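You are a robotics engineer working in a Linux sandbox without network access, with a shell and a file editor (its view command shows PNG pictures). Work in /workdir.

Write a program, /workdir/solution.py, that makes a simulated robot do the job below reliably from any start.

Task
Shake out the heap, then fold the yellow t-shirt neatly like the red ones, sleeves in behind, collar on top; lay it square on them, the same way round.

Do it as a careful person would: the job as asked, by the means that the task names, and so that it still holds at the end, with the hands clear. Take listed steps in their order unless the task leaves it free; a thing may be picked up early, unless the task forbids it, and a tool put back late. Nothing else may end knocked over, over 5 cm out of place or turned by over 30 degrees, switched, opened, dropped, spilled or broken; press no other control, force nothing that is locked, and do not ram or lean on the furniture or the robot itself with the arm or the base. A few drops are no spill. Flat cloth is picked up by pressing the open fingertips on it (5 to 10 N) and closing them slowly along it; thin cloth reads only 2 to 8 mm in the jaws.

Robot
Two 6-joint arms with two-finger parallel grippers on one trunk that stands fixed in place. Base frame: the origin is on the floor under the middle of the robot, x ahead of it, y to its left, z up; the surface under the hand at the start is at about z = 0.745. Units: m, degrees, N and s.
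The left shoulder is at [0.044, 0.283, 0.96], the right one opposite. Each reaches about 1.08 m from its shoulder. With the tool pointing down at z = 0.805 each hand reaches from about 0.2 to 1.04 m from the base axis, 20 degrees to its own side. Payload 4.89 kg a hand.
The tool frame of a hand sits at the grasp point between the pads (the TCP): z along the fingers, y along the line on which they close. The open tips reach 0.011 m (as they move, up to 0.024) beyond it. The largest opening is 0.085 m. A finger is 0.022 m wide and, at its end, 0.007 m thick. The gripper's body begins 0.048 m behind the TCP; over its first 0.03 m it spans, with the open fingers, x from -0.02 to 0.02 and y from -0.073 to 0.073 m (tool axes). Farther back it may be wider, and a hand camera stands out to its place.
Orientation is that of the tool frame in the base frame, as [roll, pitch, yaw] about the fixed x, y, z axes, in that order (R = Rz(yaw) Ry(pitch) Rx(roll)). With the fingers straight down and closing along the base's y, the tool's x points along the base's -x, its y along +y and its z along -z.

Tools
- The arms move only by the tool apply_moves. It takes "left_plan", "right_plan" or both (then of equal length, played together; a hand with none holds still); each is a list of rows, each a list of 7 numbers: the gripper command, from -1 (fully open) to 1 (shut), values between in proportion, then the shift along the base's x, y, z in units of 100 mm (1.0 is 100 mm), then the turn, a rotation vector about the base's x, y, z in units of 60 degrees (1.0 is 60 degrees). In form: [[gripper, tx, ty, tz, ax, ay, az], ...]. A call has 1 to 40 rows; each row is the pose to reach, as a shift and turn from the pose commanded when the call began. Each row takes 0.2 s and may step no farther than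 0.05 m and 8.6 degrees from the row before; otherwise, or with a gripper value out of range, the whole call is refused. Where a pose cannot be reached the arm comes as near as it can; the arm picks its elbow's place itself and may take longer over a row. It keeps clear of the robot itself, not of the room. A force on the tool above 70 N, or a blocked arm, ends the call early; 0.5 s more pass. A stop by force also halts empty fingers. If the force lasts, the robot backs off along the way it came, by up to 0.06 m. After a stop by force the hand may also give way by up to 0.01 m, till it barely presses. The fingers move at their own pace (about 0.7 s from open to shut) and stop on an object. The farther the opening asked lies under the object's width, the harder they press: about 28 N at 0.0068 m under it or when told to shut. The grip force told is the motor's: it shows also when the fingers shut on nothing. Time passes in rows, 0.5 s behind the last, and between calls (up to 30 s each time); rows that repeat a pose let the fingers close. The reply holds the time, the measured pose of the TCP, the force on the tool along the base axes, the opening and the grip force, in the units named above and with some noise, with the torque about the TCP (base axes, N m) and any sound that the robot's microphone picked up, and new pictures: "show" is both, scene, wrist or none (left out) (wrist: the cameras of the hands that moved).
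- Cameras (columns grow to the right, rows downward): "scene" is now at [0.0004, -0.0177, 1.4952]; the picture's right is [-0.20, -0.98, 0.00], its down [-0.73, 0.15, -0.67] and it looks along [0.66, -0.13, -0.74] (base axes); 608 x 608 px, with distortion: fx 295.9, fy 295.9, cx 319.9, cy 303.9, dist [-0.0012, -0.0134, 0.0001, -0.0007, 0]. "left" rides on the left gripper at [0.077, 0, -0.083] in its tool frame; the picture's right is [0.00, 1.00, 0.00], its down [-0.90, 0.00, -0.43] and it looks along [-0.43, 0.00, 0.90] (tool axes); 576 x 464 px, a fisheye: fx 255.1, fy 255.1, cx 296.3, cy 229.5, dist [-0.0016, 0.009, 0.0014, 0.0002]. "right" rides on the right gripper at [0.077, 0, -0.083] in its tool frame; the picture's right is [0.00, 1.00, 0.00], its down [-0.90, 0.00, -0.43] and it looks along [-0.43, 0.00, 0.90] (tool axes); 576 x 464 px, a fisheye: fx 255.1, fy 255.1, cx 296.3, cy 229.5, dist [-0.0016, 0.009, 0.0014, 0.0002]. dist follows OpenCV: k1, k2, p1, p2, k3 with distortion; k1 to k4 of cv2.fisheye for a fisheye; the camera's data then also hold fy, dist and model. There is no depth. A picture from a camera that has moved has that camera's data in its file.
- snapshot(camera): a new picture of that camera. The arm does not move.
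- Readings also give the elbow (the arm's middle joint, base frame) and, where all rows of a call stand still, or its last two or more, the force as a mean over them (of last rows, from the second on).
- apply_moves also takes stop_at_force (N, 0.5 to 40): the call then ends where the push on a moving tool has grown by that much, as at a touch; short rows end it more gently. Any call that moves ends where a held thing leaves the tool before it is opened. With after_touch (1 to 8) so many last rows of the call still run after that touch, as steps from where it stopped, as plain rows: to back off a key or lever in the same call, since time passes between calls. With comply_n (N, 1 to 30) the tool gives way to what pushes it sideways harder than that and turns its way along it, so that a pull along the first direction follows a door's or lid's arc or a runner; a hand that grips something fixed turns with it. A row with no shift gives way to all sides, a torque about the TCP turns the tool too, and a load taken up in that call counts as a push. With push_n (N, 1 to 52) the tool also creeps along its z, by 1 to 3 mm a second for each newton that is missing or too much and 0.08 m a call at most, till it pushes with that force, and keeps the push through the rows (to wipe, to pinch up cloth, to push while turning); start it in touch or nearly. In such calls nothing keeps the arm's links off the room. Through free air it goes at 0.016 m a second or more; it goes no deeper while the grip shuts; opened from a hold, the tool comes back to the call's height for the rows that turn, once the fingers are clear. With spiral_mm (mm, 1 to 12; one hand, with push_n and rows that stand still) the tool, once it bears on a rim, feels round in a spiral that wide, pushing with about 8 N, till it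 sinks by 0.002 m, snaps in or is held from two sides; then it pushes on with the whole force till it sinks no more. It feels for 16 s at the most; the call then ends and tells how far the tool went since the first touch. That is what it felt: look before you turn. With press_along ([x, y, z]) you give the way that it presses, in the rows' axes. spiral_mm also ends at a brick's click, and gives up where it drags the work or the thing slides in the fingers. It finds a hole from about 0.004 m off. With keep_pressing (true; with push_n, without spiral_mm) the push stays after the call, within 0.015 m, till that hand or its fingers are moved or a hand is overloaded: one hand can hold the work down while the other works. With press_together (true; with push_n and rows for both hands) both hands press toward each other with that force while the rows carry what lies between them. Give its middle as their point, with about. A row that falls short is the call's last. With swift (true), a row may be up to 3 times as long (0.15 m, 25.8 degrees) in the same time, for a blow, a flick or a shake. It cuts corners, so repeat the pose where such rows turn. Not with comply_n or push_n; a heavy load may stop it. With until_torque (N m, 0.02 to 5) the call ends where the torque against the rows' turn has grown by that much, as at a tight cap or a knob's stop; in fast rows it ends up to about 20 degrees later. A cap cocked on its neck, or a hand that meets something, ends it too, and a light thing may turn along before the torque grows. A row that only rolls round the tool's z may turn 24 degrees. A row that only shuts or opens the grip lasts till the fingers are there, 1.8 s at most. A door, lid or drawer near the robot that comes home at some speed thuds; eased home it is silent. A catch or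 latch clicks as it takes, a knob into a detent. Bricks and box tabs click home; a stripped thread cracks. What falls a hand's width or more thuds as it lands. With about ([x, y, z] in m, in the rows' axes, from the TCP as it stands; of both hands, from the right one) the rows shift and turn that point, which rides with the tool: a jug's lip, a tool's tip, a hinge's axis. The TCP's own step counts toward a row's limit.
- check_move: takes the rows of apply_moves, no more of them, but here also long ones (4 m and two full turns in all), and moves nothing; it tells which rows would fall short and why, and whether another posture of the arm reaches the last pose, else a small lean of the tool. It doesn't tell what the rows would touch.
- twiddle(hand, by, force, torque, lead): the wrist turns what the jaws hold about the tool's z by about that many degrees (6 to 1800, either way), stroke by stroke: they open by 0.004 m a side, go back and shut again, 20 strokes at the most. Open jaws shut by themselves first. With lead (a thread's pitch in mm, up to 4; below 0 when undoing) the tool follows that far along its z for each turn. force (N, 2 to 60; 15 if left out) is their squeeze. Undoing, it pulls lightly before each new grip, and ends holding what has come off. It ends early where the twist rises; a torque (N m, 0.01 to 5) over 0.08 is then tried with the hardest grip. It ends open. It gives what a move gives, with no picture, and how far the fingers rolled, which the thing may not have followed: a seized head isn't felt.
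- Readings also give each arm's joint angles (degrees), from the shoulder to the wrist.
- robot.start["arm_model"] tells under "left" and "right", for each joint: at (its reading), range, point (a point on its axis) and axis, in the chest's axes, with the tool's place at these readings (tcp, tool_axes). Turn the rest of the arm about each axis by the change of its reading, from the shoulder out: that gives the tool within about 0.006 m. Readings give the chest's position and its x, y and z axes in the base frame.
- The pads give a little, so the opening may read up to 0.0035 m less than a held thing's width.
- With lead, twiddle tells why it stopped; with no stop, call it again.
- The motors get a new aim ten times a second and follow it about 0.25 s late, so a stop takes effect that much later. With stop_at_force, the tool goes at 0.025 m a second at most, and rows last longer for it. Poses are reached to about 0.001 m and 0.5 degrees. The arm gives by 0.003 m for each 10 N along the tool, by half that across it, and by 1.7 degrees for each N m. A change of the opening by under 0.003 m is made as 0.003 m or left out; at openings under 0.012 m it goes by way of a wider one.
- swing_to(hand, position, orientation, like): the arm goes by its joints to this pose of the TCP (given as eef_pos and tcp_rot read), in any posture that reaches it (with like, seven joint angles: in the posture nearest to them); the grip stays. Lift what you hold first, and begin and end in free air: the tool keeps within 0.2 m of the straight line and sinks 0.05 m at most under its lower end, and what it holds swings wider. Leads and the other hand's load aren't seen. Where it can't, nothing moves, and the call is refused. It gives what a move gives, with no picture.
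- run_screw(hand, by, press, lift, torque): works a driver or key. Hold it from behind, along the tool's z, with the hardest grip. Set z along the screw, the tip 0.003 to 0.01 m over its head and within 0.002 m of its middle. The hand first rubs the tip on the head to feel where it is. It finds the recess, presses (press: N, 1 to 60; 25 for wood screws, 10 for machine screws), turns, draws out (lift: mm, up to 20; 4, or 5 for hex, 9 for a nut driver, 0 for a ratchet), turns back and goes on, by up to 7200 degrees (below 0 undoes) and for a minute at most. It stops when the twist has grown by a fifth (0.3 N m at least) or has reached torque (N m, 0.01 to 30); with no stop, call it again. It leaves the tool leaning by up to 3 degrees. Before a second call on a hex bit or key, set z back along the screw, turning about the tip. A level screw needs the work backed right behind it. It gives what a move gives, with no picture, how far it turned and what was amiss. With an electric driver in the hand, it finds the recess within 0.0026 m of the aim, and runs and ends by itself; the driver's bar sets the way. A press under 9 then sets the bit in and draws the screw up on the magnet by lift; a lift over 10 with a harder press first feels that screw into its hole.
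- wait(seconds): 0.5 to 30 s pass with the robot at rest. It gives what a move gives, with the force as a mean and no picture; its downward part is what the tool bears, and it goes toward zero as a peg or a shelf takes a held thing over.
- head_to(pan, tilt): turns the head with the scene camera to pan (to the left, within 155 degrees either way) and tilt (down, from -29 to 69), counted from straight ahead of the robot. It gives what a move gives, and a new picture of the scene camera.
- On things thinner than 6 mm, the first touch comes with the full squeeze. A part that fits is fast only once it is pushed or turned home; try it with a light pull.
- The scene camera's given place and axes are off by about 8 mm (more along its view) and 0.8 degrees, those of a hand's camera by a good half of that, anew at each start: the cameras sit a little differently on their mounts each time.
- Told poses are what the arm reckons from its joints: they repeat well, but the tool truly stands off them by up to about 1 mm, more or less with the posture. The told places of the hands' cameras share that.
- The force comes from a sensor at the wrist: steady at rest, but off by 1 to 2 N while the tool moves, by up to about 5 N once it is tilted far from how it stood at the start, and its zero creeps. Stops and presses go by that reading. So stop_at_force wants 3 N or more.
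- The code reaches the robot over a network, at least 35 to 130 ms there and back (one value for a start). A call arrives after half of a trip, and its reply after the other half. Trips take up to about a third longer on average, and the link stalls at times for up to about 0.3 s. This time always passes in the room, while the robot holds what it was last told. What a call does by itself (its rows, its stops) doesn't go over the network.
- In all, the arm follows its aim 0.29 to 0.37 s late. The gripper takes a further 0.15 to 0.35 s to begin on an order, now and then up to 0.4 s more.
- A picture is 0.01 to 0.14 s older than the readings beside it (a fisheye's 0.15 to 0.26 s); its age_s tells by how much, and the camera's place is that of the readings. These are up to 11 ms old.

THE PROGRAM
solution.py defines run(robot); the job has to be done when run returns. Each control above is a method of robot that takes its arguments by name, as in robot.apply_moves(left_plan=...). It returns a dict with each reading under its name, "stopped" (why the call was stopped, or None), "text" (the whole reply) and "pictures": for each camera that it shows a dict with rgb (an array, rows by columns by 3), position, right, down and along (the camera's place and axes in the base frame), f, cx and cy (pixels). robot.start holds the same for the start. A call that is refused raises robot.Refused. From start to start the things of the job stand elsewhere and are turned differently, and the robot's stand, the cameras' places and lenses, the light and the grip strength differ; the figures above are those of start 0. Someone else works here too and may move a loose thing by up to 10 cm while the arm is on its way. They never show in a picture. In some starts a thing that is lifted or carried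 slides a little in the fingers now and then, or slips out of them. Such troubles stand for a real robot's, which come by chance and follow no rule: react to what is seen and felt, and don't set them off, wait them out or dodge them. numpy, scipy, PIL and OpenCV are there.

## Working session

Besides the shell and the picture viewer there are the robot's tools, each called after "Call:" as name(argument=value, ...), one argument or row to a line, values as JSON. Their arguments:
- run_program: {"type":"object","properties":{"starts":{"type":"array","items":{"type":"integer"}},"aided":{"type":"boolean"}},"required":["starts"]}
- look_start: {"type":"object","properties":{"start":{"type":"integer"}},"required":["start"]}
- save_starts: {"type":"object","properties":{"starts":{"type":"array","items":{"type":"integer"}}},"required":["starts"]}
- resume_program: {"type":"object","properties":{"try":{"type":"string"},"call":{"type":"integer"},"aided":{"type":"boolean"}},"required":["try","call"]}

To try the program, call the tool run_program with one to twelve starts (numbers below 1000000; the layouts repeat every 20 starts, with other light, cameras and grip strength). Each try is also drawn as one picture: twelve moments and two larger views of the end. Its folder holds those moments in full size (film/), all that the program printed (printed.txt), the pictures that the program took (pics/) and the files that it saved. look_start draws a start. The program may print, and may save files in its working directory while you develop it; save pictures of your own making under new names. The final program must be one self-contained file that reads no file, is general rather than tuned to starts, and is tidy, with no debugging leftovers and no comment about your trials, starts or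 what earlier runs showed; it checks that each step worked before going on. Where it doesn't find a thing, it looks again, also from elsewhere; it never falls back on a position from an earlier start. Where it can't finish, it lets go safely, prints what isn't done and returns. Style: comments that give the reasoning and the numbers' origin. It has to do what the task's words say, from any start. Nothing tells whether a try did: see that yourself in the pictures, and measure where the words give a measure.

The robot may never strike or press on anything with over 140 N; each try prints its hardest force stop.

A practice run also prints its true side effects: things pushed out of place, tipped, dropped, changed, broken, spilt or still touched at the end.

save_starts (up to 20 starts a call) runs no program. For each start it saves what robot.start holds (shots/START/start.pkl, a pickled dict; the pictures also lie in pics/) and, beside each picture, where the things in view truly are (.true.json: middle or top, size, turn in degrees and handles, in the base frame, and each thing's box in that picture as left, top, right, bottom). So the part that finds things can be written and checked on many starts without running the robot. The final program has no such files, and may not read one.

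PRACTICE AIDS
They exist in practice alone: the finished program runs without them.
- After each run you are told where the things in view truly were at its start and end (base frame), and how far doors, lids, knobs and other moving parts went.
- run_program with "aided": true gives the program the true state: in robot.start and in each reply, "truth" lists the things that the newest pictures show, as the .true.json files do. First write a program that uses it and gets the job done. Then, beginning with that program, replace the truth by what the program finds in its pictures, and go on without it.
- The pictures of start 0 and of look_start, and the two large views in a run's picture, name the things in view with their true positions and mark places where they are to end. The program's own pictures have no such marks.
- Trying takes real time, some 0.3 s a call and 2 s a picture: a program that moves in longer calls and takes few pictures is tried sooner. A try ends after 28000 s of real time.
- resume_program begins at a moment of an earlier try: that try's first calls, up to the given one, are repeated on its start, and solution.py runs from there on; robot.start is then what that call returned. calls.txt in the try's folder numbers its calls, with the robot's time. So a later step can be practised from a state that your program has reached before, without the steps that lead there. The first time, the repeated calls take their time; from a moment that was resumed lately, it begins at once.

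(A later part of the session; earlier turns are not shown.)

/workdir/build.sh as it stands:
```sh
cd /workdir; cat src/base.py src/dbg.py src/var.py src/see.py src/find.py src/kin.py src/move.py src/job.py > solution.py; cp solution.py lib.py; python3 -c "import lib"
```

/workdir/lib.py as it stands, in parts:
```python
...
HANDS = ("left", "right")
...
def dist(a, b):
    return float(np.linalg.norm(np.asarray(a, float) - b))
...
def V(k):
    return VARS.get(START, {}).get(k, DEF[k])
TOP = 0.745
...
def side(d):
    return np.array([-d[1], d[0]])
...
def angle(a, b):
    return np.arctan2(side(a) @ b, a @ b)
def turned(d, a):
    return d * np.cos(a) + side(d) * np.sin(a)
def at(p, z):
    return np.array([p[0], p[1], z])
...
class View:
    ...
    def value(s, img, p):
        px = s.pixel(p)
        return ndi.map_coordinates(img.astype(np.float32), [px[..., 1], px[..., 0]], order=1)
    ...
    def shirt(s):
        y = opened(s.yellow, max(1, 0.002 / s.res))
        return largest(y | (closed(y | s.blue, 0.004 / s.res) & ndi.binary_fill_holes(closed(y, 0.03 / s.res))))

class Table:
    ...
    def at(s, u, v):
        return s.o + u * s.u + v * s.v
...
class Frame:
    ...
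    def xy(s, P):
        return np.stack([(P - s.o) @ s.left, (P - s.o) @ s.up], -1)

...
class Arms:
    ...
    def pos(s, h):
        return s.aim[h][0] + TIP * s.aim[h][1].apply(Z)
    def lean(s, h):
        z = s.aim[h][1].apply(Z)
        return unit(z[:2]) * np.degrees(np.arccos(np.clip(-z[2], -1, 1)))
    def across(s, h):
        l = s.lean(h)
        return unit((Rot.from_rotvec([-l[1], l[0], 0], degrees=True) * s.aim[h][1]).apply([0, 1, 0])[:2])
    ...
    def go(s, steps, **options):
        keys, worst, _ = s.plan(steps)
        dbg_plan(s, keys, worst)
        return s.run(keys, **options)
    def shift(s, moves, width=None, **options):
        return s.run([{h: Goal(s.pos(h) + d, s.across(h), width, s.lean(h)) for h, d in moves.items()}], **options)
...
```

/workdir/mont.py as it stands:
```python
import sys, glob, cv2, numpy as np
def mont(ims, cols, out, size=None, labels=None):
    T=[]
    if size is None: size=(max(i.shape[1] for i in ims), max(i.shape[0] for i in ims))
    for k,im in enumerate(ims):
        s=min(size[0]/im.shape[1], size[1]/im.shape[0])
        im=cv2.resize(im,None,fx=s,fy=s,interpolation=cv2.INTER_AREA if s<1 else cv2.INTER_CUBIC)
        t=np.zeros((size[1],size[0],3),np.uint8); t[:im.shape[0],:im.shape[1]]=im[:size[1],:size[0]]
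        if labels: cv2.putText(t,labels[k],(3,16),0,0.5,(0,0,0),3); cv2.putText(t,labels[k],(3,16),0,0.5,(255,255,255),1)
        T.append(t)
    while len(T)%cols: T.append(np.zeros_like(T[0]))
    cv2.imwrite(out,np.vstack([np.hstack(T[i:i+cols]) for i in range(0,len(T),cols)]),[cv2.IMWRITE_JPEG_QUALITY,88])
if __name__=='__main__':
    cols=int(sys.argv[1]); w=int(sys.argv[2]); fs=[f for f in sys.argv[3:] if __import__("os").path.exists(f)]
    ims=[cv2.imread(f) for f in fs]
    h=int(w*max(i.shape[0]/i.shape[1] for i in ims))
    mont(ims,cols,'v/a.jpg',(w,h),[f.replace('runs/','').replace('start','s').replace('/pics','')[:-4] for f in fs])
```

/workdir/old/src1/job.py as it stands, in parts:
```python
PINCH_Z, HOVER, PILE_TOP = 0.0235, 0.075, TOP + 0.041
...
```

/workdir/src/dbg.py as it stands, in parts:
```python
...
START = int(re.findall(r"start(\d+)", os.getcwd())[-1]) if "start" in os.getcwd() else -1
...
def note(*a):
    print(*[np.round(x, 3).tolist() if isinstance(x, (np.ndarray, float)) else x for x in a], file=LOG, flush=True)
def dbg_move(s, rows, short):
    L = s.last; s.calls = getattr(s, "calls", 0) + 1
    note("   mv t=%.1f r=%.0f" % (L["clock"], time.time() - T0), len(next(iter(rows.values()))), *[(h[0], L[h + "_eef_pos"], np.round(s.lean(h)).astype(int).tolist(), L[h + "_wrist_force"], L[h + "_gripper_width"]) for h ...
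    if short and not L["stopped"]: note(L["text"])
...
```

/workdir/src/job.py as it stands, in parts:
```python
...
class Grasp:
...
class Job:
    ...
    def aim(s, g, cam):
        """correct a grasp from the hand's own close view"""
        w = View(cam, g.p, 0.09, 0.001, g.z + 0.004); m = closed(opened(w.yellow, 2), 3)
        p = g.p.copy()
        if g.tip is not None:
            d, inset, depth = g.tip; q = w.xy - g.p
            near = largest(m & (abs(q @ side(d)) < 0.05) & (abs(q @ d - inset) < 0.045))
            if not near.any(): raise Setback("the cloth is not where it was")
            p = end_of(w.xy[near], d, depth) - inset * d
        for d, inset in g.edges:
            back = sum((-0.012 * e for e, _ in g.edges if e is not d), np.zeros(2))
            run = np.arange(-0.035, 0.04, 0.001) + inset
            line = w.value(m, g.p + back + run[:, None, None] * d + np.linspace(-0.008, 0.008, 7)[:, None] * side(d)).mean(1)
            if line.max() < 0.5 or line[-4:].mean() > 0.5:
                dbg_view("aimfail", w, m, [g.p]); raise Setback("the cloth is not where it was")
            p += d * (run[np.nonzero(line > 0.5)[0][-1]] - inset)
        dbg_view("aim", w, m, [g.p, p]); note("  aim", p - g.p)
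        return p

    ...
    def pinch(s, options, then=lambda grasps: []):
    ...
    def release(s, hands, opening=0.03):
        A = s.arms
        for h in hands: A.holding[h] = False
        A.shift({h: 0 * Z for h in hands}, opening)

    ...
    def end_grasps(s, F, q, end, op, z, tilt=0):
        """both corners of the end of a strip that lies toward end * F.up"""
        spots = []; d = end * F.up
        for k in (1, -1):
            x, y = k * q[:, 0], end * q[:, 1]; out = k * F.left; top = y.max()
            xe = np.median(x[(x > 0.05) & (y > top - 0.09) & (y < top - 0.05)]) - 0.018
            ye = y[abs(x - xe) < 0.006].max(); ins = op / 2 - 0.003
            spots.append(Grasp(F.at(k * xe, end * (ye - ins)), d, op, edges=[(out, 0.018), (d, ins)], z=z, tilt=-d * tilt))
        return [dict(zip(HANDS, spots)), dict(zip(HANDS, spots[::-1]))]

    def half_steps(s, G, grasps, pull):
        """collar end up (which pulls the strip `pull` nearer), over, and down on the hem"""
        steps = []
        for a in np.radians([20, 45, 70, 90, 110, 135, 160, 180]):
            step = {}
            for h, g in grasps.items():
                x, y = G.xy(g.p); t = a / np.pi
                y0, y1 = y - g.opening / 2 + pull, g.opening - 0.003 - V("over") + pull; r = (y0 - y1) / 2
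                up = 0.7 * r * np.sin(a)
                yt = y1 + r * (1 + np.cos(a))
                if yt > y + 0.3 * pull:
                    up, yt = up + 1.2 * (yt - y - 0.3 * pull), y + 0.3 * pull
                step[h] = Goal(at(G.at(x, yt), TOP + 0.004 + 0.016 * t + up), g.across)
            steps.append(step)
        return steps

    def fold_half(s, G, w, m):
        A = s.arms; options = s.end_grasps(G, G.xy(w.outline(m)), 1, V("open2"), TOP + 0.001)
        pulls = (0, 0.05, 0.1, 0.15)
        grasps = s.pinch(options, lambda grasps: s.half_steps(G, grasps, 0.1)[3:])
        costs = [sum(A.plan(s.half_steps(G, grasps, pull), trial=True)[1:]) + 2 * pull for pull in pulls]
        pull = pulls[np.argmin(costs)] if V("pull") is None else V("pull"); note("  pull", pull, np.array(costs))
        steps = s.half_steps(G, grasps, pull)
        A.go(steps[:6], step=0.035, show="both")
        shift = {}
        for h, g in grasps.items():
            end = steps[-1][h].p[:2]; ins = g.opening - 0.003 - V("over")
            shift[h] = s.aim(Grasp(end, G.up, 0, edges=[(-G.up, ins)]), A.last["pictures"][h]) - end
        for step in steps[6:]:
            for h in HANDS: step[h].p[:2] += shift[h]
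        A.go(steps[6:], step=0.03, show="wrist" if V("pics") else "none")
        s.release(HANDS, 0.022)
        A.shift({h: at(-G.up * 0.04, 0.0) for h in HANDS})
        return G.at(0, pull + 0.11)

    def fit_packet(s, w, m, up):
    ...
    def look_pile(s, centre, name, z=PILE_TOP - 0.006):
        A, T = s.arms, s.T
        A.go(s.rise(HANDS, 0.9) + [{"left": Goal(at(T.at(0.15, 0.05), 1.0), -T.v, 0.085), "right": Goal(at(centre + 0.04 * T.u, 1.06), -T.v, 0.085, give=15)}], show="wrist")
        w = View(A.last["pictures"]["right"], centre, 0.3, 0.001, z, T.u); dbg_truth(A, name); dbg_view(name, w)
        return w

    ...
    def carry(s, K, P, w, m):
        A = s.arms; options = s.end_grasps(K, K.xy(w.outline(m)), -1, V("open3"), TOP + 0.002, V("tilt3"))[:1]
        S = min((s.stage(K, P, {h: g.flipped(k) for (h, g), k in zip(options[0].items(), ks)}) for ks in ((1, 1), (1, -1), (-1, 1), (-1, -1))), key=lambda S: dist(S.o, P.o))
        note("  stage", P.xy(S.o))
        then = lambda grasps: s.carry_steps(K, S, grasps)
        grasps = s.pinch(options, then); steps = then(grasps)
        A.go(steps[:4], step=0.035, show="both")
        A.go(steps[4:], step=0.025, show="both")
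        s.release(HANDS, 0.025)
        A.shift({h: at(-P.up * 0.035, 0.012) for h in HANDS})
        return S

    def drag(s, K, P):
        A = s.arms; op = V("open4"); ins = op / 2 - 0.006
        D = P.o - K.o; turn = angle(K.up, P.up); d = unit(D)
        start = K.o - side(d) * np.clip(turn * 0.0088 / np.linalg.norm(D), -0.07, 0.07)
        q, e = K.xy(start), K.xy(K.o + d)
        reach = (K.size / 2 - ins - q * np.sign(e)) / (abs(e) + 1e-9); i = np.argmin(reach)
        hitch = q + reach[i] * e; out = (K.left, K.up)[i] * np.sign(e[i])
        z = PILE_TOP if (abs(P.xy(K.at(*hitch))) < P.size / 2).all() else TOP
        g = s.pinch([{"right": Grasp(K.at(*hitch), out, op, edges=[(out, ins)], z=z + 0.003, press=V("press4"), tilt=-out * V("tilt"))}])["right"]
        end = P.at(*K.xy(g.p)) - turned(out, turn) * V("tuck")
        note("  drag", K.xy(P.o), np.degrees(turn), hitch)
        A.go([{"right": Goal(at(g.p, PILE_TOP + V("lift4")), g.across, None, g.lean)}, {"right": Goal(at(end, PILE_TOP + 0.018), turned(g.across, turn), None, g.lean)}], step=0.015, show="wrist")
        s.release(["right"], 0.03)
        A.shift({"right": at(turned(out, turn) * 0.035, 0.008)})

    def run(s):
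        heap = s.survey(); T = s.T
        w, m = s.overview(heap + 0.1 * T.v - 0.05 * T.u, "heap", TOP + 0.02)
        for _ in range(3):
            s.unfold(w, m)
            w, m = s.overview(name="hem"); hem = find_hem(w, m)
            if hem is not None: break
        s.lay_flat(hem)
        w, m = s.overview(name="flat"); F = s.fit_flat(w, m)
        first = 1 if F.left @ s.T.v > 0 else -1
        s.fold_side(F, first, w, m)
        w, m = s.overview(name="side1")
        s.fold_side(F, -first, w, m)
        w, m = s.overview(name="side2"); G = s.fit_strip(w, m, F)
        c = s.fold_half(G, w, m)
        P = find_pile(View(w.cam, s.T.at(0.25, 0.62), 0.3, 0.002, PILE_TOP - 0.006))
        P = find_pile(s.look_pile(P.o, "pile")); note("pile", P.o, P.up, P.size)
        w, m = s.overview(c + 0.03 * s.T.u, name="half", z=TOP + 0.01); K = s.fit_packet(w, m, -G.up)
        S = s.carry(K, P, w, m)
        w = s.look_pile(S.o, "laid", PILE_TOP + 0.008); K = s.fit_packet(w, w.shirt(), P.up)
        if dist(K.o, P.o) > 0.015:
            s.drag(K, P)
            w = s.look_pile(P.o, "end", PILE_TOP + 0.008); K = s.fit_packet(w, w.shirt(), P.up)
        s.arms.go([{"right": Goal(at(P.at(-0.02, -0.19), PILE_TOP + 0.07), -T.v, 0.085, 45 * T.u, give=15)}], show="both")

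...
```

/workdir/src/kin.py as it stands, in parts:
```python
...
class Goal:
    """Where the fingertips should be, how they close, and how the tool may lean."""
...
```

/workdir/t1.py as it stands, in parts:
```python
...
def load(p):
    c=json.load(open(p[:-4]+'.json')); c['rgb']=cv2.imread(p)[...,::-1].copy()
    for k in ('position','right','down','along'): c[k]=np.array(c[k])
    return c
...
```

View /workdir/v/a.jpg

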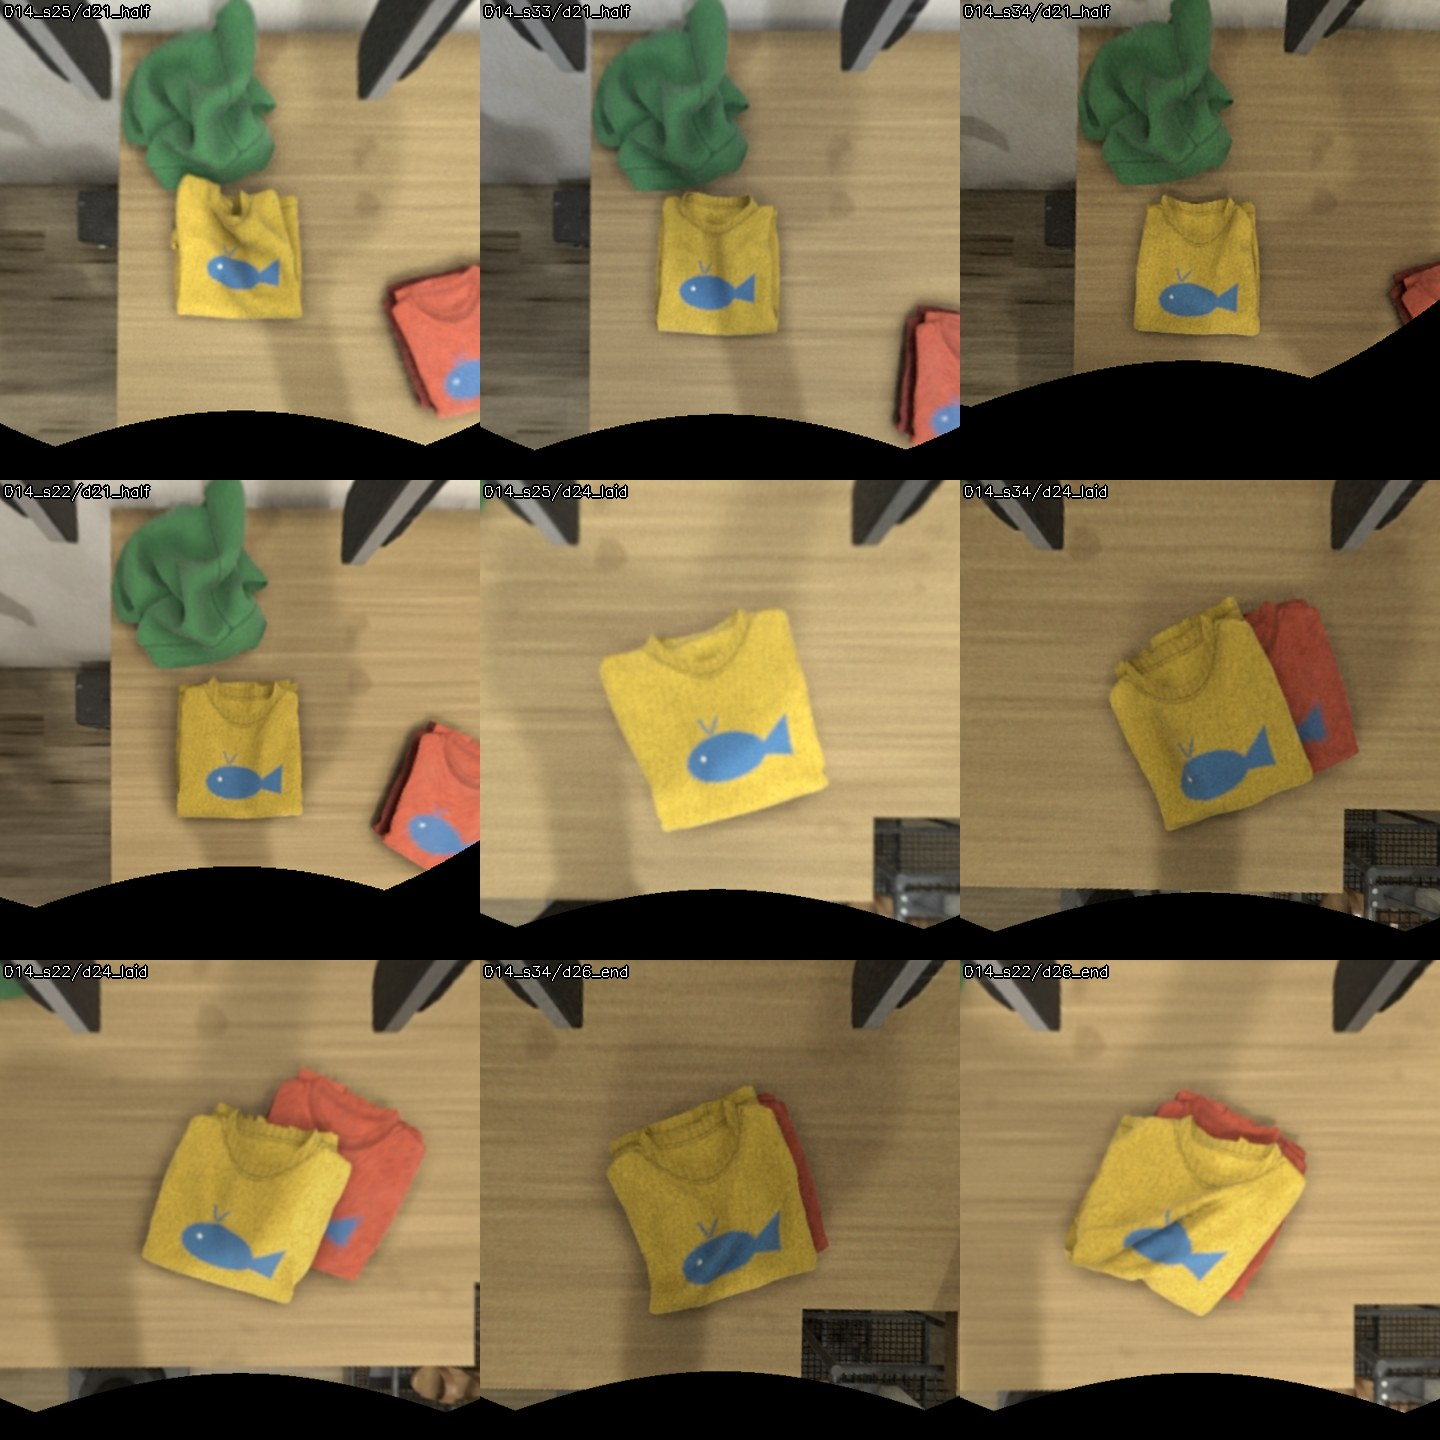

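```bash
cd /workdir && cat runs/014_start26/calls.txt | sed -n 30,52p | cut -c1-120; python3 - <<'EOF'
import cv2,glob
from mont import mont
ims=[];L=[]
for s in (26,20,22):
    for n in ('flat','side1','side2'):
        f=glob.glob(f'runs/014_start{s}/d*_{n}.png')[0]; ims.append(cv2.imread(f)[50:340,50:340]); L.append(f'{s} {n}')
mont(ims,3,'v/a.jpg',(520,520),L)
EOF
```

```text
30 80.3 s apply_moves
31 82.7 s apply_moves
32 87.1 s apply_moves
33 92.2 s apply_moves
34 93.9 s apply_moves
35 94.8 s apply_moves
36 100.6 s apply_moves
37 103.8 s apply_moves
38 105.3 s apply_moves
39 106.2 s apply_moves
40 110.6 s apply_moves
41 114.4 s apply_moves
42 116.0 s apply_moves
43 116.9 s apply_moves
44 122.6 s apply_moves
45 125.5 s apply_moves
46 126.9 s apply_moves
47 127.8 s apply_moves
48 132.1 s apply_moves
49 136.0 s apply_moves
50 137.5 s apply_moves
51 139.0 s apply_moves
52 139.2 s snapshot
```

View /workdir/v/a.jpg

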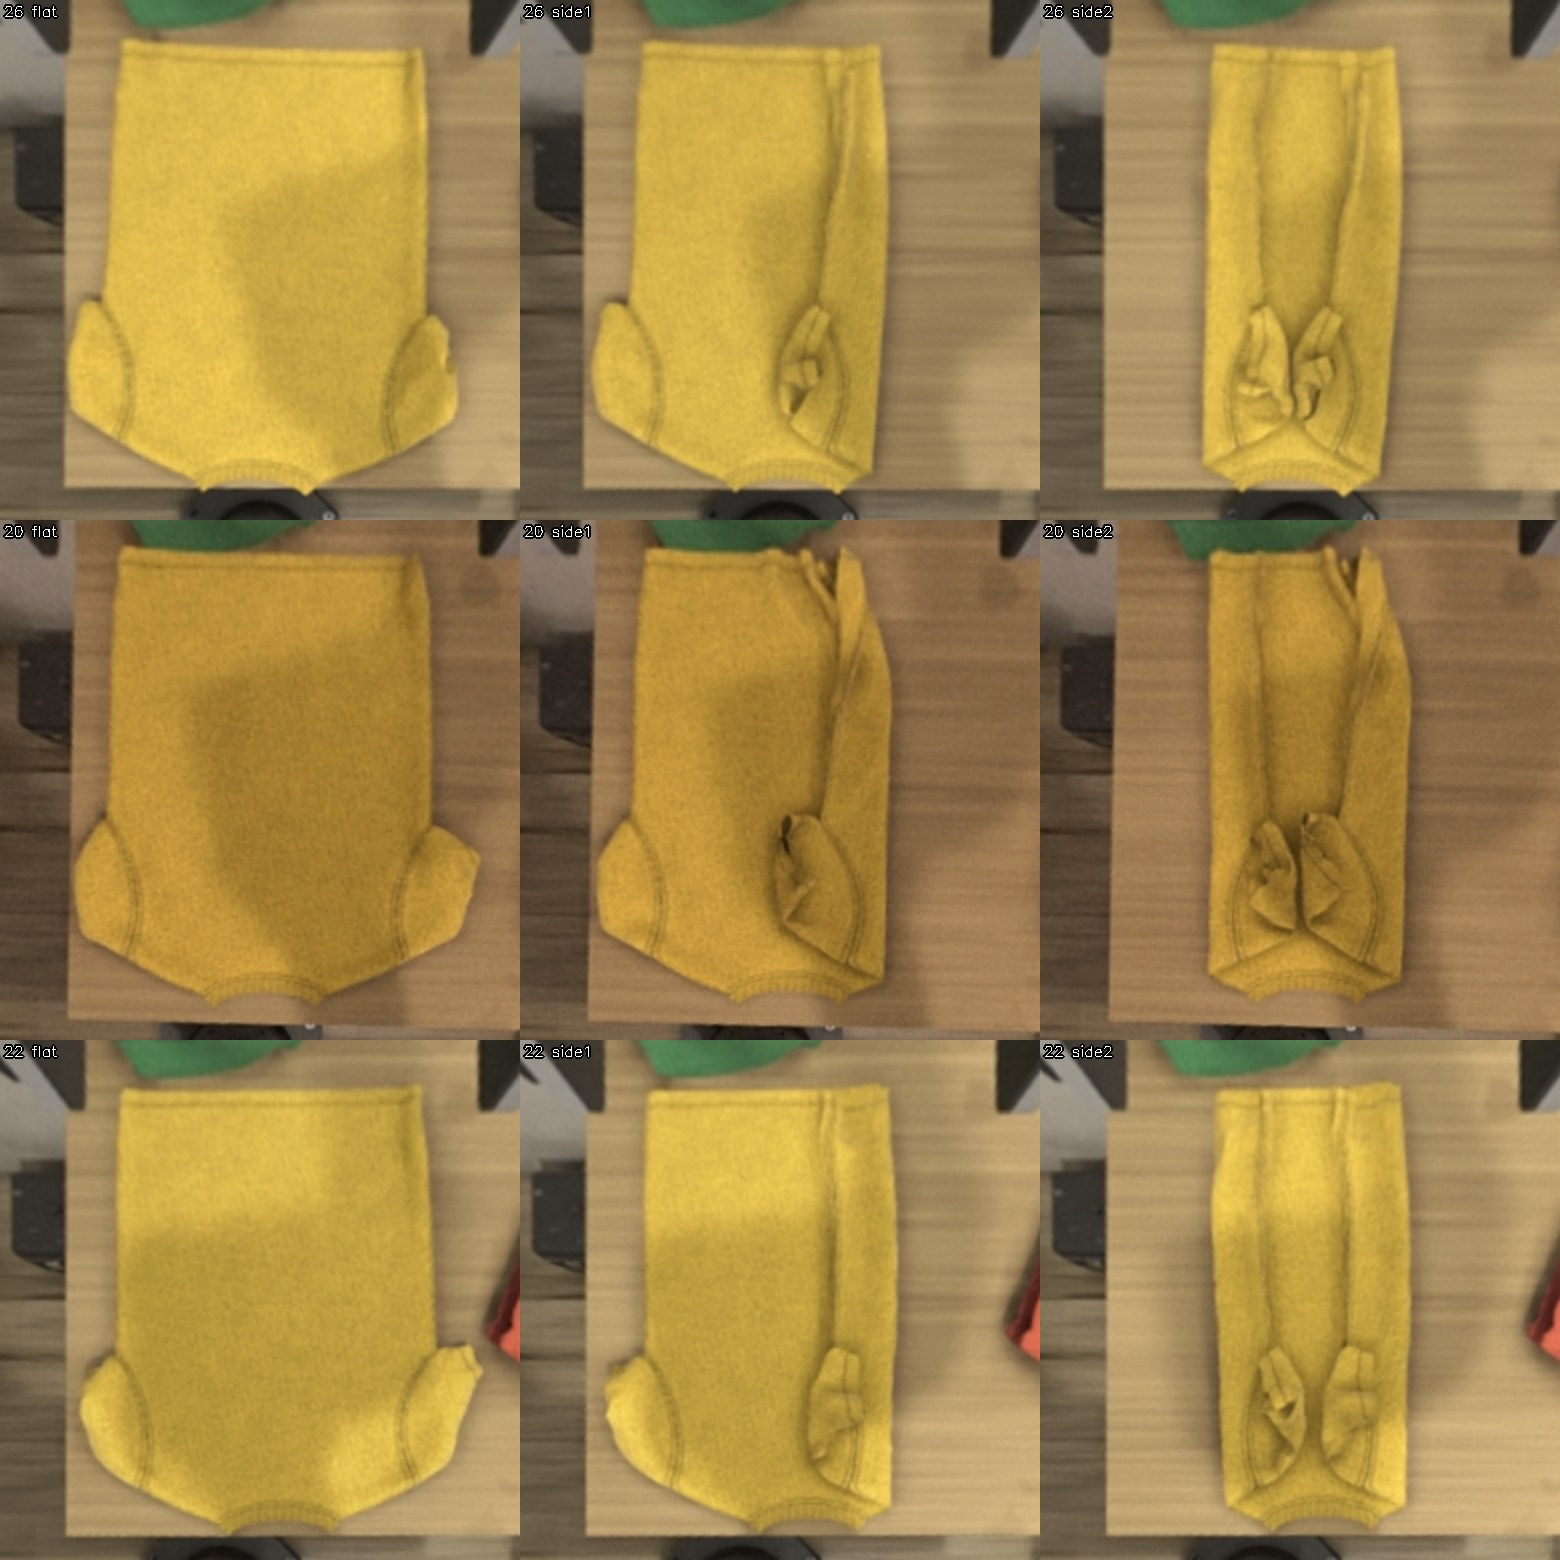

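```bash
cd /workdir && python3 - <<'EOF'
s=open('src/job.py').read()
s=s.replace('''        for d, inset in g.edges:
            back = sum((-0.012 * e for e, _ in g.edges if e is not d), np.zeros(2))
            run = np.arange(-0.035, 0.04, 0.001) + inset
            line = w.value(m, g.p + back + run''','''        for i, (d, inset) in enumerate(g.edges):
            back = sum((-0.015 * e for e, _ in g.edges[i + 1:]), np.zeros(2))
            run = np.arange(-0.035, 0.04, 0.001) + inset
            line = w.value(m, p + back + run''')
s=s.replace("ye = y[abs(x - xe) < 0.006].max(); ins = op / 2 - 0.003","ye = y[abs(x - xe) < 0.006].max(); ins = op / 2 + (V('in2') if end > 0 else -0.003)")
s=s.replace('''g.opening - 0.003 - V("over") + pull''','''g.opening + V("in2") - V("over") + pull''').replace('''ins = g.opening - 0.003 - V("over")''','''ins = g.opening + V("in2") - V("over")''')
s=s.replace('''        A.shift({h: at(-P.up * 0.035, 0.012) for h in HANDS})
''','''        A.go([{h: Goal(A.pos(h) + at(-P.up * 0.03, 0.012), A.across(h), None, A.lean(h), give=20) for h in HANDS}])
''')
a=s.index("    def drag(s"); b=s.index("    def run(s):")
s=s[:a]+'''    def drag(s, K, P):
        A = s.arms; op = V("open4"); ins = op / 2 - 0.006
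        D = K.xy(P.o); i = np.argmax(abs(D)); out = (K.left, K.up)[i] * np.sign(D[i]); far = abs(D[i])
        turn = angle(K.up, P.up)
        drift = np.clip((P.o - K.o) @ side(out), -0.25 * far, 0.25 * far)
        off = np.clip((drift * (K.size[i] / 2 - ins) - turn * 0.0088) / far, -0.04, 0.04)
        hitch = K.o + out * (K.size[i] / 2 - ins) + side(out) * off
        z = PILE_TOP if (abs(P.xy(hitch + out * op / 2)) < P.size / 2).all() else TOP
        g = s.pinch([{"right": Grasp(hitch, out, op, edges=[(out, ins)], z=z + 0.003, press=V("press4"), tilt=-out * V("tilt"))}])["right"]
        end = K.o + (far - V("tuck")) * out + drift * side(out) + turned(g.p - K.o, turn)
        note("  drag", D, np.degrees(turn), drift, off)
        G = lambda t, dz: {"right": Goal(at(g.p + t * (end - g.p), PILE_TOP + dz), turned(g.across, t * turn), None, g.lean)}
        A.go([G(0, 0.015), G(0.2, V("lift4"))], step=V("step4"), show="wrist")
        A.go([G(0.75, V("lift4"))], step=V("step4"), show="both")
        A.go([G(1, V("low4"))], step=V("step4"), show="wrist")
        s.release(["right"], 0.03)
        A.shift({"right": at(turned(out, turn) * 0.035, 0.008)})

    def pat(s, K):
        A = s.arms
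        for y in (0.05, 0.015, -0.02, -0.06):
            G = lambda z: {"right": Goal(at(K.at(0, y), z), -K.left, 0.06)}
            A.go([G(PILE_TOP + 0.06), G(PILE_TOP + 0.035)])
            A.run([G(PILE_TOP + 0.005)], stop_at_force=8)
            A.run([G(PILE_TOP + 0.06)])

'''+s[b:]
s=s.replace('''        if dist(K.o, P.o) > 0.015:
            s.drag(K, P)
            w = s.look_pile(P.o, "end", PILE_TOP + 0.008); K = s.fit_packet(w, w.shirt(), P.up)
''','''        for _ in range(2):
            if dist(K.o, P.o) < 0.02: break
            s.drag(K, P)
            w = s.look_pile(P.o, "end", PILE_TOP + 0.015); K = s.fit_packet(w, w.shirt(), P.up)
        if V("pat"):
            s.pat(K); w = s.look_pile(P.o, "pat", PILE_TOP + 0.015); K = s.fit_packet(w, w.shirt(), P.up)
''').replace('''"laid", PILE_TOP + 0.008''','''"laid", PILE_TOP + 0.015''')
open('src/job.py','w').write(s)
d=open('src/dbg.py').read()
d=d.replace('''L["stopped"] or "", "SHORT" if short else "")''','''L["stopped"] or "", "SHORT" if short else "", *["RED %s" % t["middle"][:2] for t in L.get("truth") or [] if "red" in t["name"] and t["middle"][2] > 0.77])''')
open('src/dbg.py','w').write(d)
EOF
python3 -c "
import json;print([t for t in json.load(open('shots/0/pics/000_scene.true.json')) if 'shirt' in t['name']])" | cut -c1-1500; ls shots/0/pics; grep -h "TRUTH \(half\|laid\|end\)" runs/014_start{25,34,22}/log.txt | sed 's/.*box//'
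```

```text
000_left.json
000_left.png
000_left.true.json
000_right.json
000_right.png
000_right.true.json
000_scene.json
000_scene.png
000_scene.true.json
 [[0.591, 0.059, 0.759], [0.588, -0.154, 0.764], [0.796, -0.15, 0.749], [0.821, 0.048, 0.773]]
 [[0.41, -0.366, 0.8], [0.469, -0.568, 0.797], [0.684, -0.512, 0.795], [0.605, -0.286, 0.802]]
 [[0.609, 0.206, 0.759], [0.603, -0.009, 0.766], [0.831, 0.005, 0.752], [0.826, 0.191, 0.747]]
 [[0.44, -0.25, 0.765], [0.515, -0.433, 0.804], [0.738, -0.333, 0.798], [0.657, -0.173, 0.75]]
 [[0.476, -0.298, 0.802], [0.532, -0.499, 0.803], [0.755, -0.42, 0.795], [0.684, -0.234, 0.765]]
 [[0.649, -0.055, 0.766], [0.65, -0.267, 0.762], [0.881, -0.262, 0.755], [0.879, -0.053, 0.747]]
 [[0.493, -0.481, 0.76], [0.709, -0.537, 0.798], [0.77, -0.388, 0.747], [0.558, -0.28, 0.751]]
 [[0.512, -0.533, 0.777], [0.681, -0.663, 0.799], [0.783, -0.43, 0.747], [0.589, -0.361, 0.781]]Traceback (most recent call last):
  File "<string>", line 2, in <module>
    import json;print([t for t in json.load(open('shots/0/pics/000_scene.true.json')) if 'shirt' in t['name']])
                                                                                                    ~^^^^^^^^
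TypeError: string indices must be integers, not 'str'
```

```bash
cd /workdir && cat shots/0/pics/000_scene.true.json | tr -d ' \n' | cut -c1-1800
```

```text
{"time_s":0.0,"things":[{"name":"yellowt-shirt","centre":[0.667,-0.001,0.777],"corners":[[0.565,0.004,0.765],[0.705,-0.121,0.75],[0.791,0.006,0.755],[0.605,0.076,0.789]],"top_z":0.837,"own_corners":[[0.635,0.05,0.746],[0.692,0.011,0.746],[0.681,-0.107,0.748],[0.639,-0.036,0.746]],"lies_open":0.18,"neck":[0.639,-0.023,0.804],"box":[248,277,308,329]},{"name":"switchbaseleaflet","centre":[0.979,0.362,1.213],"size":[0.42,0.193,0.265],"yaw":-90.0,"tilt":0,"foot_top_z":[1.08,1.345],"box":[6,69,207,206]}]}
```

```bash
cd /workdir && sed -i 's/t\["middle"\]/t["centre"]/g' src/dbg.py && cat > src/var.py <<'EOF'
DEF = dict(pics=1, sleeve_y=0.38, open=0.035, half=0.103, halfs=0.005, sweep=0.04, open2=0.04, in2=0.0, over=-0.008, pull=None, open3=0.04, tilt3=0, far=0.01, back=0.028, aside=0.0, phi=40,
           open4=0.05, tilt=12, press4=5, tuck=0.004, lift4=0.035, low4=0.018, step4=0.015, pat=0)
VARS = {
 25: dict(pat=1, halfs=0.0), 27: dict(aside=0.12, phi=0, lift4=0.06), 26: dict(aside=0.12, phi=0, step4=0.04), 20: dict(pat=1, in2=0.004), 31: dict(aside=0.12, phi=0, lift4=0.035, low4=0.028, open4=0.04), 33: dict(pat=1, halfs=0.0, open2=0.045),
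 34: dict(aside=0.27, phi=0, lift4=0.07, open4=0.06), 39: dict(aside=0.12, phi=0, tilt=0), 22: dict(phi=80), 24: dict(phi=80), 37: dict(phi=0), 35: dict(phi=45),
}
def V(k):
    return VARS.get(START, {}).get(k, DEF[k])
EOF
bash build.sh && python3 dry.py 2 4 15
```

```text
2 [0.4  0.08]
    side1 0.7 {'crowd': (0.7, 0)}
    pull 0.0 [0.0, 0.0, 0.0, 0.0] {}
    stage [ 0.08  -0.067] t 3.7
4 [0.23 0.11]
    pull 0.0 [0.0, 0.0, 0.0, 0.0] {}
    stage [ 0.034 -0.029] t 3.3
15 [0.45 0.06]
    pull 0.0 [0.0, 0.0, 0.0, 0.0] {}
    stage [ 0.138 -0.116] t 4.3
```

Call:
run_program(
  starts=[25,27,26,20,31,33,34,39,22,24,37,35],
  aided=true,
)

```text
start 25: the program ran to its end; ended at 208 s after 79 calls; force stops 0; side effects: none; picture: runs/015_start25/film.png
truly, at the start (base frame, m): yellow t-shirt middle [0.602, 0.034, 0.777], its own corners (two of the hem, then the upper outer ends) [[0.575, 0.089, 0.746], [0.627, 0.044, 0.746], [0.605, -0.072, 0.748], [0.57, 0.003, 0.746]], the middle of its top edge [0.571, 0.016, 0.804], 18% lying open; folded red t-shirt middle [0.551, -0.432, 0.776], turned -72.0 degrees; folded red t-shirt middle [0.56, -0.419, 0.755], turned -74.0 degrees; switch base leaflet middle [0.929, 0.412, 1.213], turned -90.0 degrees
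truly, at the end (base frame, m): yellow t-shirt middle [0.547, -0.439, 0.798], its own corners (two of the hem, then the upper outer ends) [[0.631, -0.395, 0.805], [0.635, -0.476, 0.804], [0.577, -0.466, 0.797], [0.568, -0.352, 0.799]], the middle of its top edge [0.653, -0.406, 0.79], 28% lying open; folded red t-shirt middle [0.551, -0.432, 0.776], turned -72.0 degrees; folded red t-shirt middle [0.56, -0.419, 0.755], turned -74.0 degrees
truly, parts that move: white mailer left inner wall turns from 90 (shut) to 0 (open) degrees: 0 at the start, 0 to 0 on the way, 0 at the end

start 27: the program ran to its end; ended at 193 s after 76 calls; force stops 0; side effects: none; picture: runs/015_start27/film.png
truly, at the start (base frame, m): yellow t-shirt middle [0.665, 0.096, 0.777], its own corners (two of the hem, then the upper outer ends) [[0.64, 0.151, 0.746], [0.691, 0.105, 0.746], [0.665, -0.011, 0.749], [0.632, 0.065, 0.746]], the middle of its top edge [0.634, 0.078, 0.804], 18% lying open; folded red t-shirt middle [0.611, -0.389, 0.776], turned -60.0 degrees; folded red t-shirt middle [0.617, -0.381, 0.755], turned -63.0 degrees
truly, at the end (base frame, m): yellow t-shirt middle [0.6, -0.383, 0.795], its own corners (two of the hem, then the upper outer ends) [[0.657, -0.247, 0.785], [0.728, -0.371, 0.793], [0.648, -0.375, 0.799], [0.552, -0.31, 0.792]], the middle of its top edge [0.699, -0.338, 0.792], 30% lying open; folded red t-shirt middle [0.617, -0.4, 0.776], turned -59.0 degrees; folded red t-shirt middle [0.618, -0.383, 0.755], turned -62.0 degrees
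truly, parts that move: white mailer left inner wall turns from 90 (shut) to 0 (open) degrees: 0 at the start, 0 to 0 on the way, 0 at the end

start 26: the program ran to its end; ended at 196 s after 78 calls; force stops 0; side effects: none; picture: runs/015_start26/film.png
truly, at the start (base frame, m): yellow t-shirt middle [0.724, 0.041, 0.777], its own corners (two of the hem, then the upper outer ends) [[0.718, 0.102, 0.746], [0.751, 0.041, 0.746], [0.688, -0.059, 0.748], [0.682, 0.023, 0.746]], the middle of its top edge [0.688, 0.035, 0.804], 18% lying open; folded red t-shirt middle [0.67, -0.473, 0.776], turned -77.0 degrees
truly, at the end (base frame, m): yellow t-shirt middle [0.656, -0.471, 0.797], its own corners (two of the hem, then the upper outer ends) [[0.764, -0.39, 0.797], [0.777, -0.468, 0.797], [0.677, -0.548, 0.797], [0.634, -0.403, 0.795]], the middle of its top edge [0.762, -0.456, 0.793], 28% lying open; folded red t-shirt middle [0.675, -0.492, 0.776], turned -75.0 degrees; folded red t-shirt middle [0.682, -0.466, 0.755], turned -79.0 degrees
truly, parts that move: white mailer left inner wall turns from 90 (shut) to 0 (open) degrees: 0 at the start, 0 to 0 on the way, 0 at the end

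start 20: the program ran to its end; ended at 215 s after 76 calls; force stops 0; side effects: none; picture: runs/015_start20/film.png
truly, at the start (base frame, m): yellow t-shirt middle [0.667, -0.001, 0.777], its own corners (two of the hem, then the upper outer ends) [[0.635, 0.05, 0.746], [0.692, 0.011, 0.746], [0.681, -0.107, 0.748], [0.639, -0.036, 0.746]], the middle of its top edge [0.639, -0.023, 0.804], 18% lying open; folded red t-shirt middle [0.543, -0.503, 0.776], turned -98.0 degrees; folded red t-shirt middle [0.553, -0.507, 0.755], turned -100.0 degrees
truly, at the end (base frame, m): yellow t-shirt middle [0.54, -0.508, 0.797], its own corners (two of the hem, then the upper outer ends) [[0.644, -0.481, 0.795], [0.641, -0.567, 0.796], [0.582, -0.588, 0.796], [0.555, -0.442, 0.795]], the middle of its top edge [0.659, -0.521, 0.793], 30% lying open; folded red t-shirt middle [0.543, -0.503, 0.776], turned -98.0 degrees; folded red t-shirt middle [0.553, -0.507, 0.755], turned -100.0 degrees
truly, parts that move: white mailer left inner wall turns from 90 (shut) to 0 (open) degrees: 0 at the start, 0 to 0 on the way, 0 at the end

start 31: the program ran to its end; ended at 206 s after 77 calls; force stops 0; side effects: none; picture: runs/015_start31/film.png
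truly, at the start (base frame, m): yellow t-shirt middle [0.69, 0.034, 0.777], its own corners (two of the hem, then the upper outer ends) [[0.649, 0.079, 0.746], [0.712, 0.05, 0.746], [0.722, -0.068, 0.749], [0.668, -0.006, 0.746]], the middle of its top edge [0.665, 0.008, 0.804], 18% lying open; folded red t-shirt middle [0.59, -0.472, 0.776], turned -81.0 degrees
truly, at the end (base frame, m): yellow t-shirt middle [0.577, -0.467, 0.797], its own corners (two of the hem, then the upper outer ends) [[0.686, -0.421, 0.794], [0.703, -0.485, 0.796], [0.622, -0.545, 0.8], [0.563, -0.404, 0.799]], the middle of its top edge [0.684, -0.453, 0.801], 28% lying open; folded red t-shirt middle [0.595, -0.489, 0.776], turned -80.0 degrees; folded red t-shirt middle [0.603, -0.465, 0.755], turned -84.0 degrees
truly, parts that move: white mailer left inner wall turns from 90 (shut) to 0 (open) degrees: 0 at the start, 0 to 0 on the way, 0 at the end

start 33: the program ran to its end; ended at 174 s after 65 calls; force stops 0; side effects: child tee is still touched; picture: runs/015_start33/film.png
truly, at the start (base frame, m): yellow t-shirt middle [0.551, -0.036, 0.777], its own corners (two of the hem, then the upper outer ends) [[0.513, 0.012, 0.746], [0.574, -0.021, 0.746], [0.576, -0.14, 0.748], [0.526, -0.074, 0.746]], the middle of its top edge [0.524, -0.06, 0.804], 18% lying open; switch base leaflet middle [0.879, 0.362, 1.213], turned -90.0 degrees
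truly, at the end (base frame, m): yellow t-shirt middle [0.424, -0.54, 0.799], its own corners (two of the hem, then the upper outer ends) [[0.552, -0.52, 0.795], [0.536, -0.602, 0.799], [0.431, -0.628, 0.796], [0.427, -0.484, 0.796]], the middle of its top edge [0.534, -0.541, 0.797], 28% lying open; folded red t-shirt middle [0.426, -0.532, 0.776], turned -98.0 degrees; folded red t-shirt middle [0.436, -0.536, 0.755], turned -101.0 degrees
truly, parts that move: white mailer left inner wall turns from 90 (shut) to 0 (open) degrees: 0 at the start, 0 to 0 on the way, 0 at the end
setback: an arm fell short of its pose

start 34: the program ran to its end; ended at 192 s after 77 calls; force stops 0; side effects: none; picture: runs/015_start34/film.png
truly, at the start (base frame, m): yellow t-shirt middle [0.683, 0.228, 0.777], its own corners (two of the hem, then the upper outer ends) [[0.662, 0.285, 0.746], [0.709, 0.234, 0.746], [0.674, 0.121, 0.748], [0.647, 0.2, 0.746]], the middle of its top edge [0.65, 0.213, 0.804], 18% lying open; folded red t-shirt middle [0.619, -0.375, 0.776], turned -70.0 degrees; folded red t-shirt middle [0.628, -0.363, 0.755], turned -73.0 degrees; switch base leaflet middle [0.979, 0.562, 1.213], turned -90.0 degrees
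truly, at the end (base frame, m): yellow t-shirt middle [0.611, -0.388, 0.8], its own corners (two of the hem, then the upper outer ends) [[0.697, -0.288, 0.795], [0.723, -0.391, 0.794], [0.656, -0.472, 0.802], [0.582, -0.288, 0.797]], the middle of its top edge [0.714, -0.359, 0.792], 28% lying open; folded red t-shirt middle [0.62, -0.377, 0.776], turned -69.0 degrees; folded red t-shirt middle [0.628, -0.363, 0.755], turned -73.0 degrees
truly, parts that move: white mailer left inner wall turns from 90 (shut) to 0 (open) degrees: 0 at the start, 0 to 0 on the way, 0 at the end

start 39: the program ran to its end; ended at 195 s after 72 calls; force stops 0; side effects: none; picture: runs/015_start39/film.png
truly, at the start (base frame, m): yellow t-shirt middle [0.741, 0.004, 0.777], its own corners (two of the hem, then the upper outer ends) [[0.726, 0.063, 0.746], [0.768, 0.008, 0.746], [0.721, -0.101, 0.749], [0.703, -0.02, 0.746]], the middle of its top edge [0.706, -0.008, 0.804], 18% lying open; switch base leaflet middle [1.079, 0.362, 1.213], turned -90.0 degrees; folded red t-shirt middle [0.693, -0.485, 0.776], turned -77.0 degrees; folded red t-shirt middle [0.704, -0.472, 0.755], turned -80.0 degrees
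truly, at the end (base frame, m): yellow t-shirt middle [0.686, -0.476, 0.797], its own corners (two of the hem, then the upper outer ends) [[0.786, -0.421, 0.794], [0.81, -0.491, 0.796], [0.703, -0.514, 0.796], [0.644, -0.42, 0.795]], the middle of its top edge [0.8, -0.472, 0.795], 27% lying open; folded red t-shirt middle [0.7, -0.51, 0.776], turned -75.0 degrees; folded red t-shirt middle [0.706, -0.481, 0.755], turned -79.0 degrees
truly, parts that move: white mailer left inner wall turns from 90 (shut) to 0 (open) degrees: 0 at the start, 0 to 0 on the way, 0 at the end

start 22: the program ran to its end; ended at 216 s after 88 calls; force stops 0; side effects: none; picture: runs/015_start22/film.png
truly, at the start (base frame, m): yellow t-shirt middle [0.743, -0.103, 0.777], its own corners (two of the hem, then the upper outer ends) [[0.712, -0.05, 0.746], [0.768, -0.091, 0.746], [0.753, -0.209, 0.749], [0.713, -0.137, 0.746]], the middle of its top edge [0.713, -0.123, 0.804], 18% lying open; folded red t-shirt middle [0.665, -0.529, 0.776], turned -116.0 degrees; folded red t-shirt middle [0.675, -0.525, 0.755], turned -118.0 degrees
truly, at the end (base frame, m): yellow t-shirt middle [0.652, -0.523, 0.8], its own corners (two of the hem, then the upper outer ends) [[0.756, -0.535, 0.799], [0.738, -0.606, 0.794], [0.643, -0.614, 0.799], [0.691, -0.457, 0.802]], the middle of its top edge [0.755, -0.574, 0.79], 28% lying open; folded red t-shirt middle [0.665, -0.53, 0.776], turned -116.0 degrees; folded red t-shirt middle [0.675, -0.525, 0.755], turned -118.0 degrees
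truly, parts that move: white mailer left inner wall turns from 90 (shut) to 0 (open) degrees: 0 at the start, 0 to 0 on the way, 0 at the end

start 24: the program ran to its end; ended at 199 s after 77 calls; force stops 0; side effects: none; picture: runs/015_start24/film.png
truly, at the start (base frame, m): yellow t-shirt middle [0.601, -0.05, 0.777], its own corners (two of the hem, then the upper outer ends) [[0.591, 0.01, 0.746], [0.628, -0.048, 0.746], [0.574, -0.153, 0.748], [0.561, -0.072, 0.746]], the middle of its top edge [0.566, -0.059, 0.804], 18% lying open; switch base leaflet middle [0.879, 0.362, 1.213], turned -90.0 degrees
truly, at the end (base frame, m): yellow t-shirt middle [0.457, -0.563, 0.799], its own corners (two of the hem, then the upper outer ends) [[0.581, -0.567, 0.801], [0.518, -0.649, 0.796], [0.489, -0.648, 0.8], [0.505, -0.488, 0.797]], the middle of its top edge [0.566, -0.6, 0.794], 29% lying open; folded red t-shirt middle [0.479, -0.57, 0.776], turned -114.0 degrees; folded red t-shirt middle [0.489, -0.566, 0.755], turned -117.0 degrees
truly, parts that move: white mailer left inner wall turns from 90 (shut) to 0 (open) degrees: 0 at the start, 0 to 0 on the way, 0 at the end

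start 37: the program ran to its end; ended at 245 s after 98 calls; force stops 0; side effects: none; picture: runs/015_start37/film.png
truly, at the start (base frame, m): yellow t-shirt middle [0.747, -0.134, 0.777], its own corners (two of the hem, then the upper outer ends) [[0.738, -0.074, 0.746], [0.774, -0.133, 0.746], [0.717, -0.237, 0.748], [0.706, -0.155, 0.746]], the middle of its top edge [0.712, -0.142, 0.804], 18% lying open; switch base leaflet middle [1.029, 0.262, 1.213], turned -90.0 degrees
truly, at the end (base frame, m): yellow t-shirt middle [0.623, -0.615, 0.796], its own corners (two of the hem, then the upper outer ends) [[0.737, -0.639, 0.8], [0.718, -0.554, 0.796], [0.617, -0.592, 0.791], [0.65, -0.709, 0.796]], the middle of its top edge [0.731, -0.6, 0.794], 26% lying open; folded red t-shirt middle [0.641, -0.655, 0.776], turned -91.0 degrees; folded red t-shirt middle [0.648, -0.634, 0.755], turned -94.0 degrees
truly, parts that move: white mailer left inner wall turns from 90 (shut) to 0 (open) degrees: 0 at the start, 0 to 0 on the way, 0 at the end; white mailer left front ear turns from 90 (shut) to 0 (open) degrees: -0 at the start, -0 to -0 on the way, -0 at the end

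start 35: the program ran to its end; ended at 219 s after 90 calls; force stops 0; side effects: none; picture: runs/015_start35/film.png
truly, at the start (base frame, m): yellow t-shirt middle [0.744, -0.054, 0.777], its own corners (two of the hem, then the upper outer ends) [[0.708, -0.004, 0.746], [0.767, -0.041, 0.746], [0.763, -0.159, 0.749], [0.717, -0.091, 0.746]], the middle of its top edge [0.716, -0.077, 0.804], 18% lying open
truly, at the end (base frame, m): yellow t-shirt middle [0.661, -0.609, 0.798], its own corners (two of the hem, then the upper outer ends) [[0.785, -0.599, 0.8], [0.763, -0.682, 0.798], [0.697, -0.689, 0.799], [0.668, -0.534, 0.804]], the middle of its top edge [0.771, -0.634, 0.806], 28% lying open; folded red t-shirt middle [0.689, -0.623, 0.776], turned -103.0 degrees; folded red t-shirt middle [0.697, -0.621, 0.755], turned -107.0 degrees
truly, parts that move: white mailer left inner wall turns from 90 (shut) to 0 (open) degrees: 0 at the start, 0 to 0 on the way, 0 at the end
```

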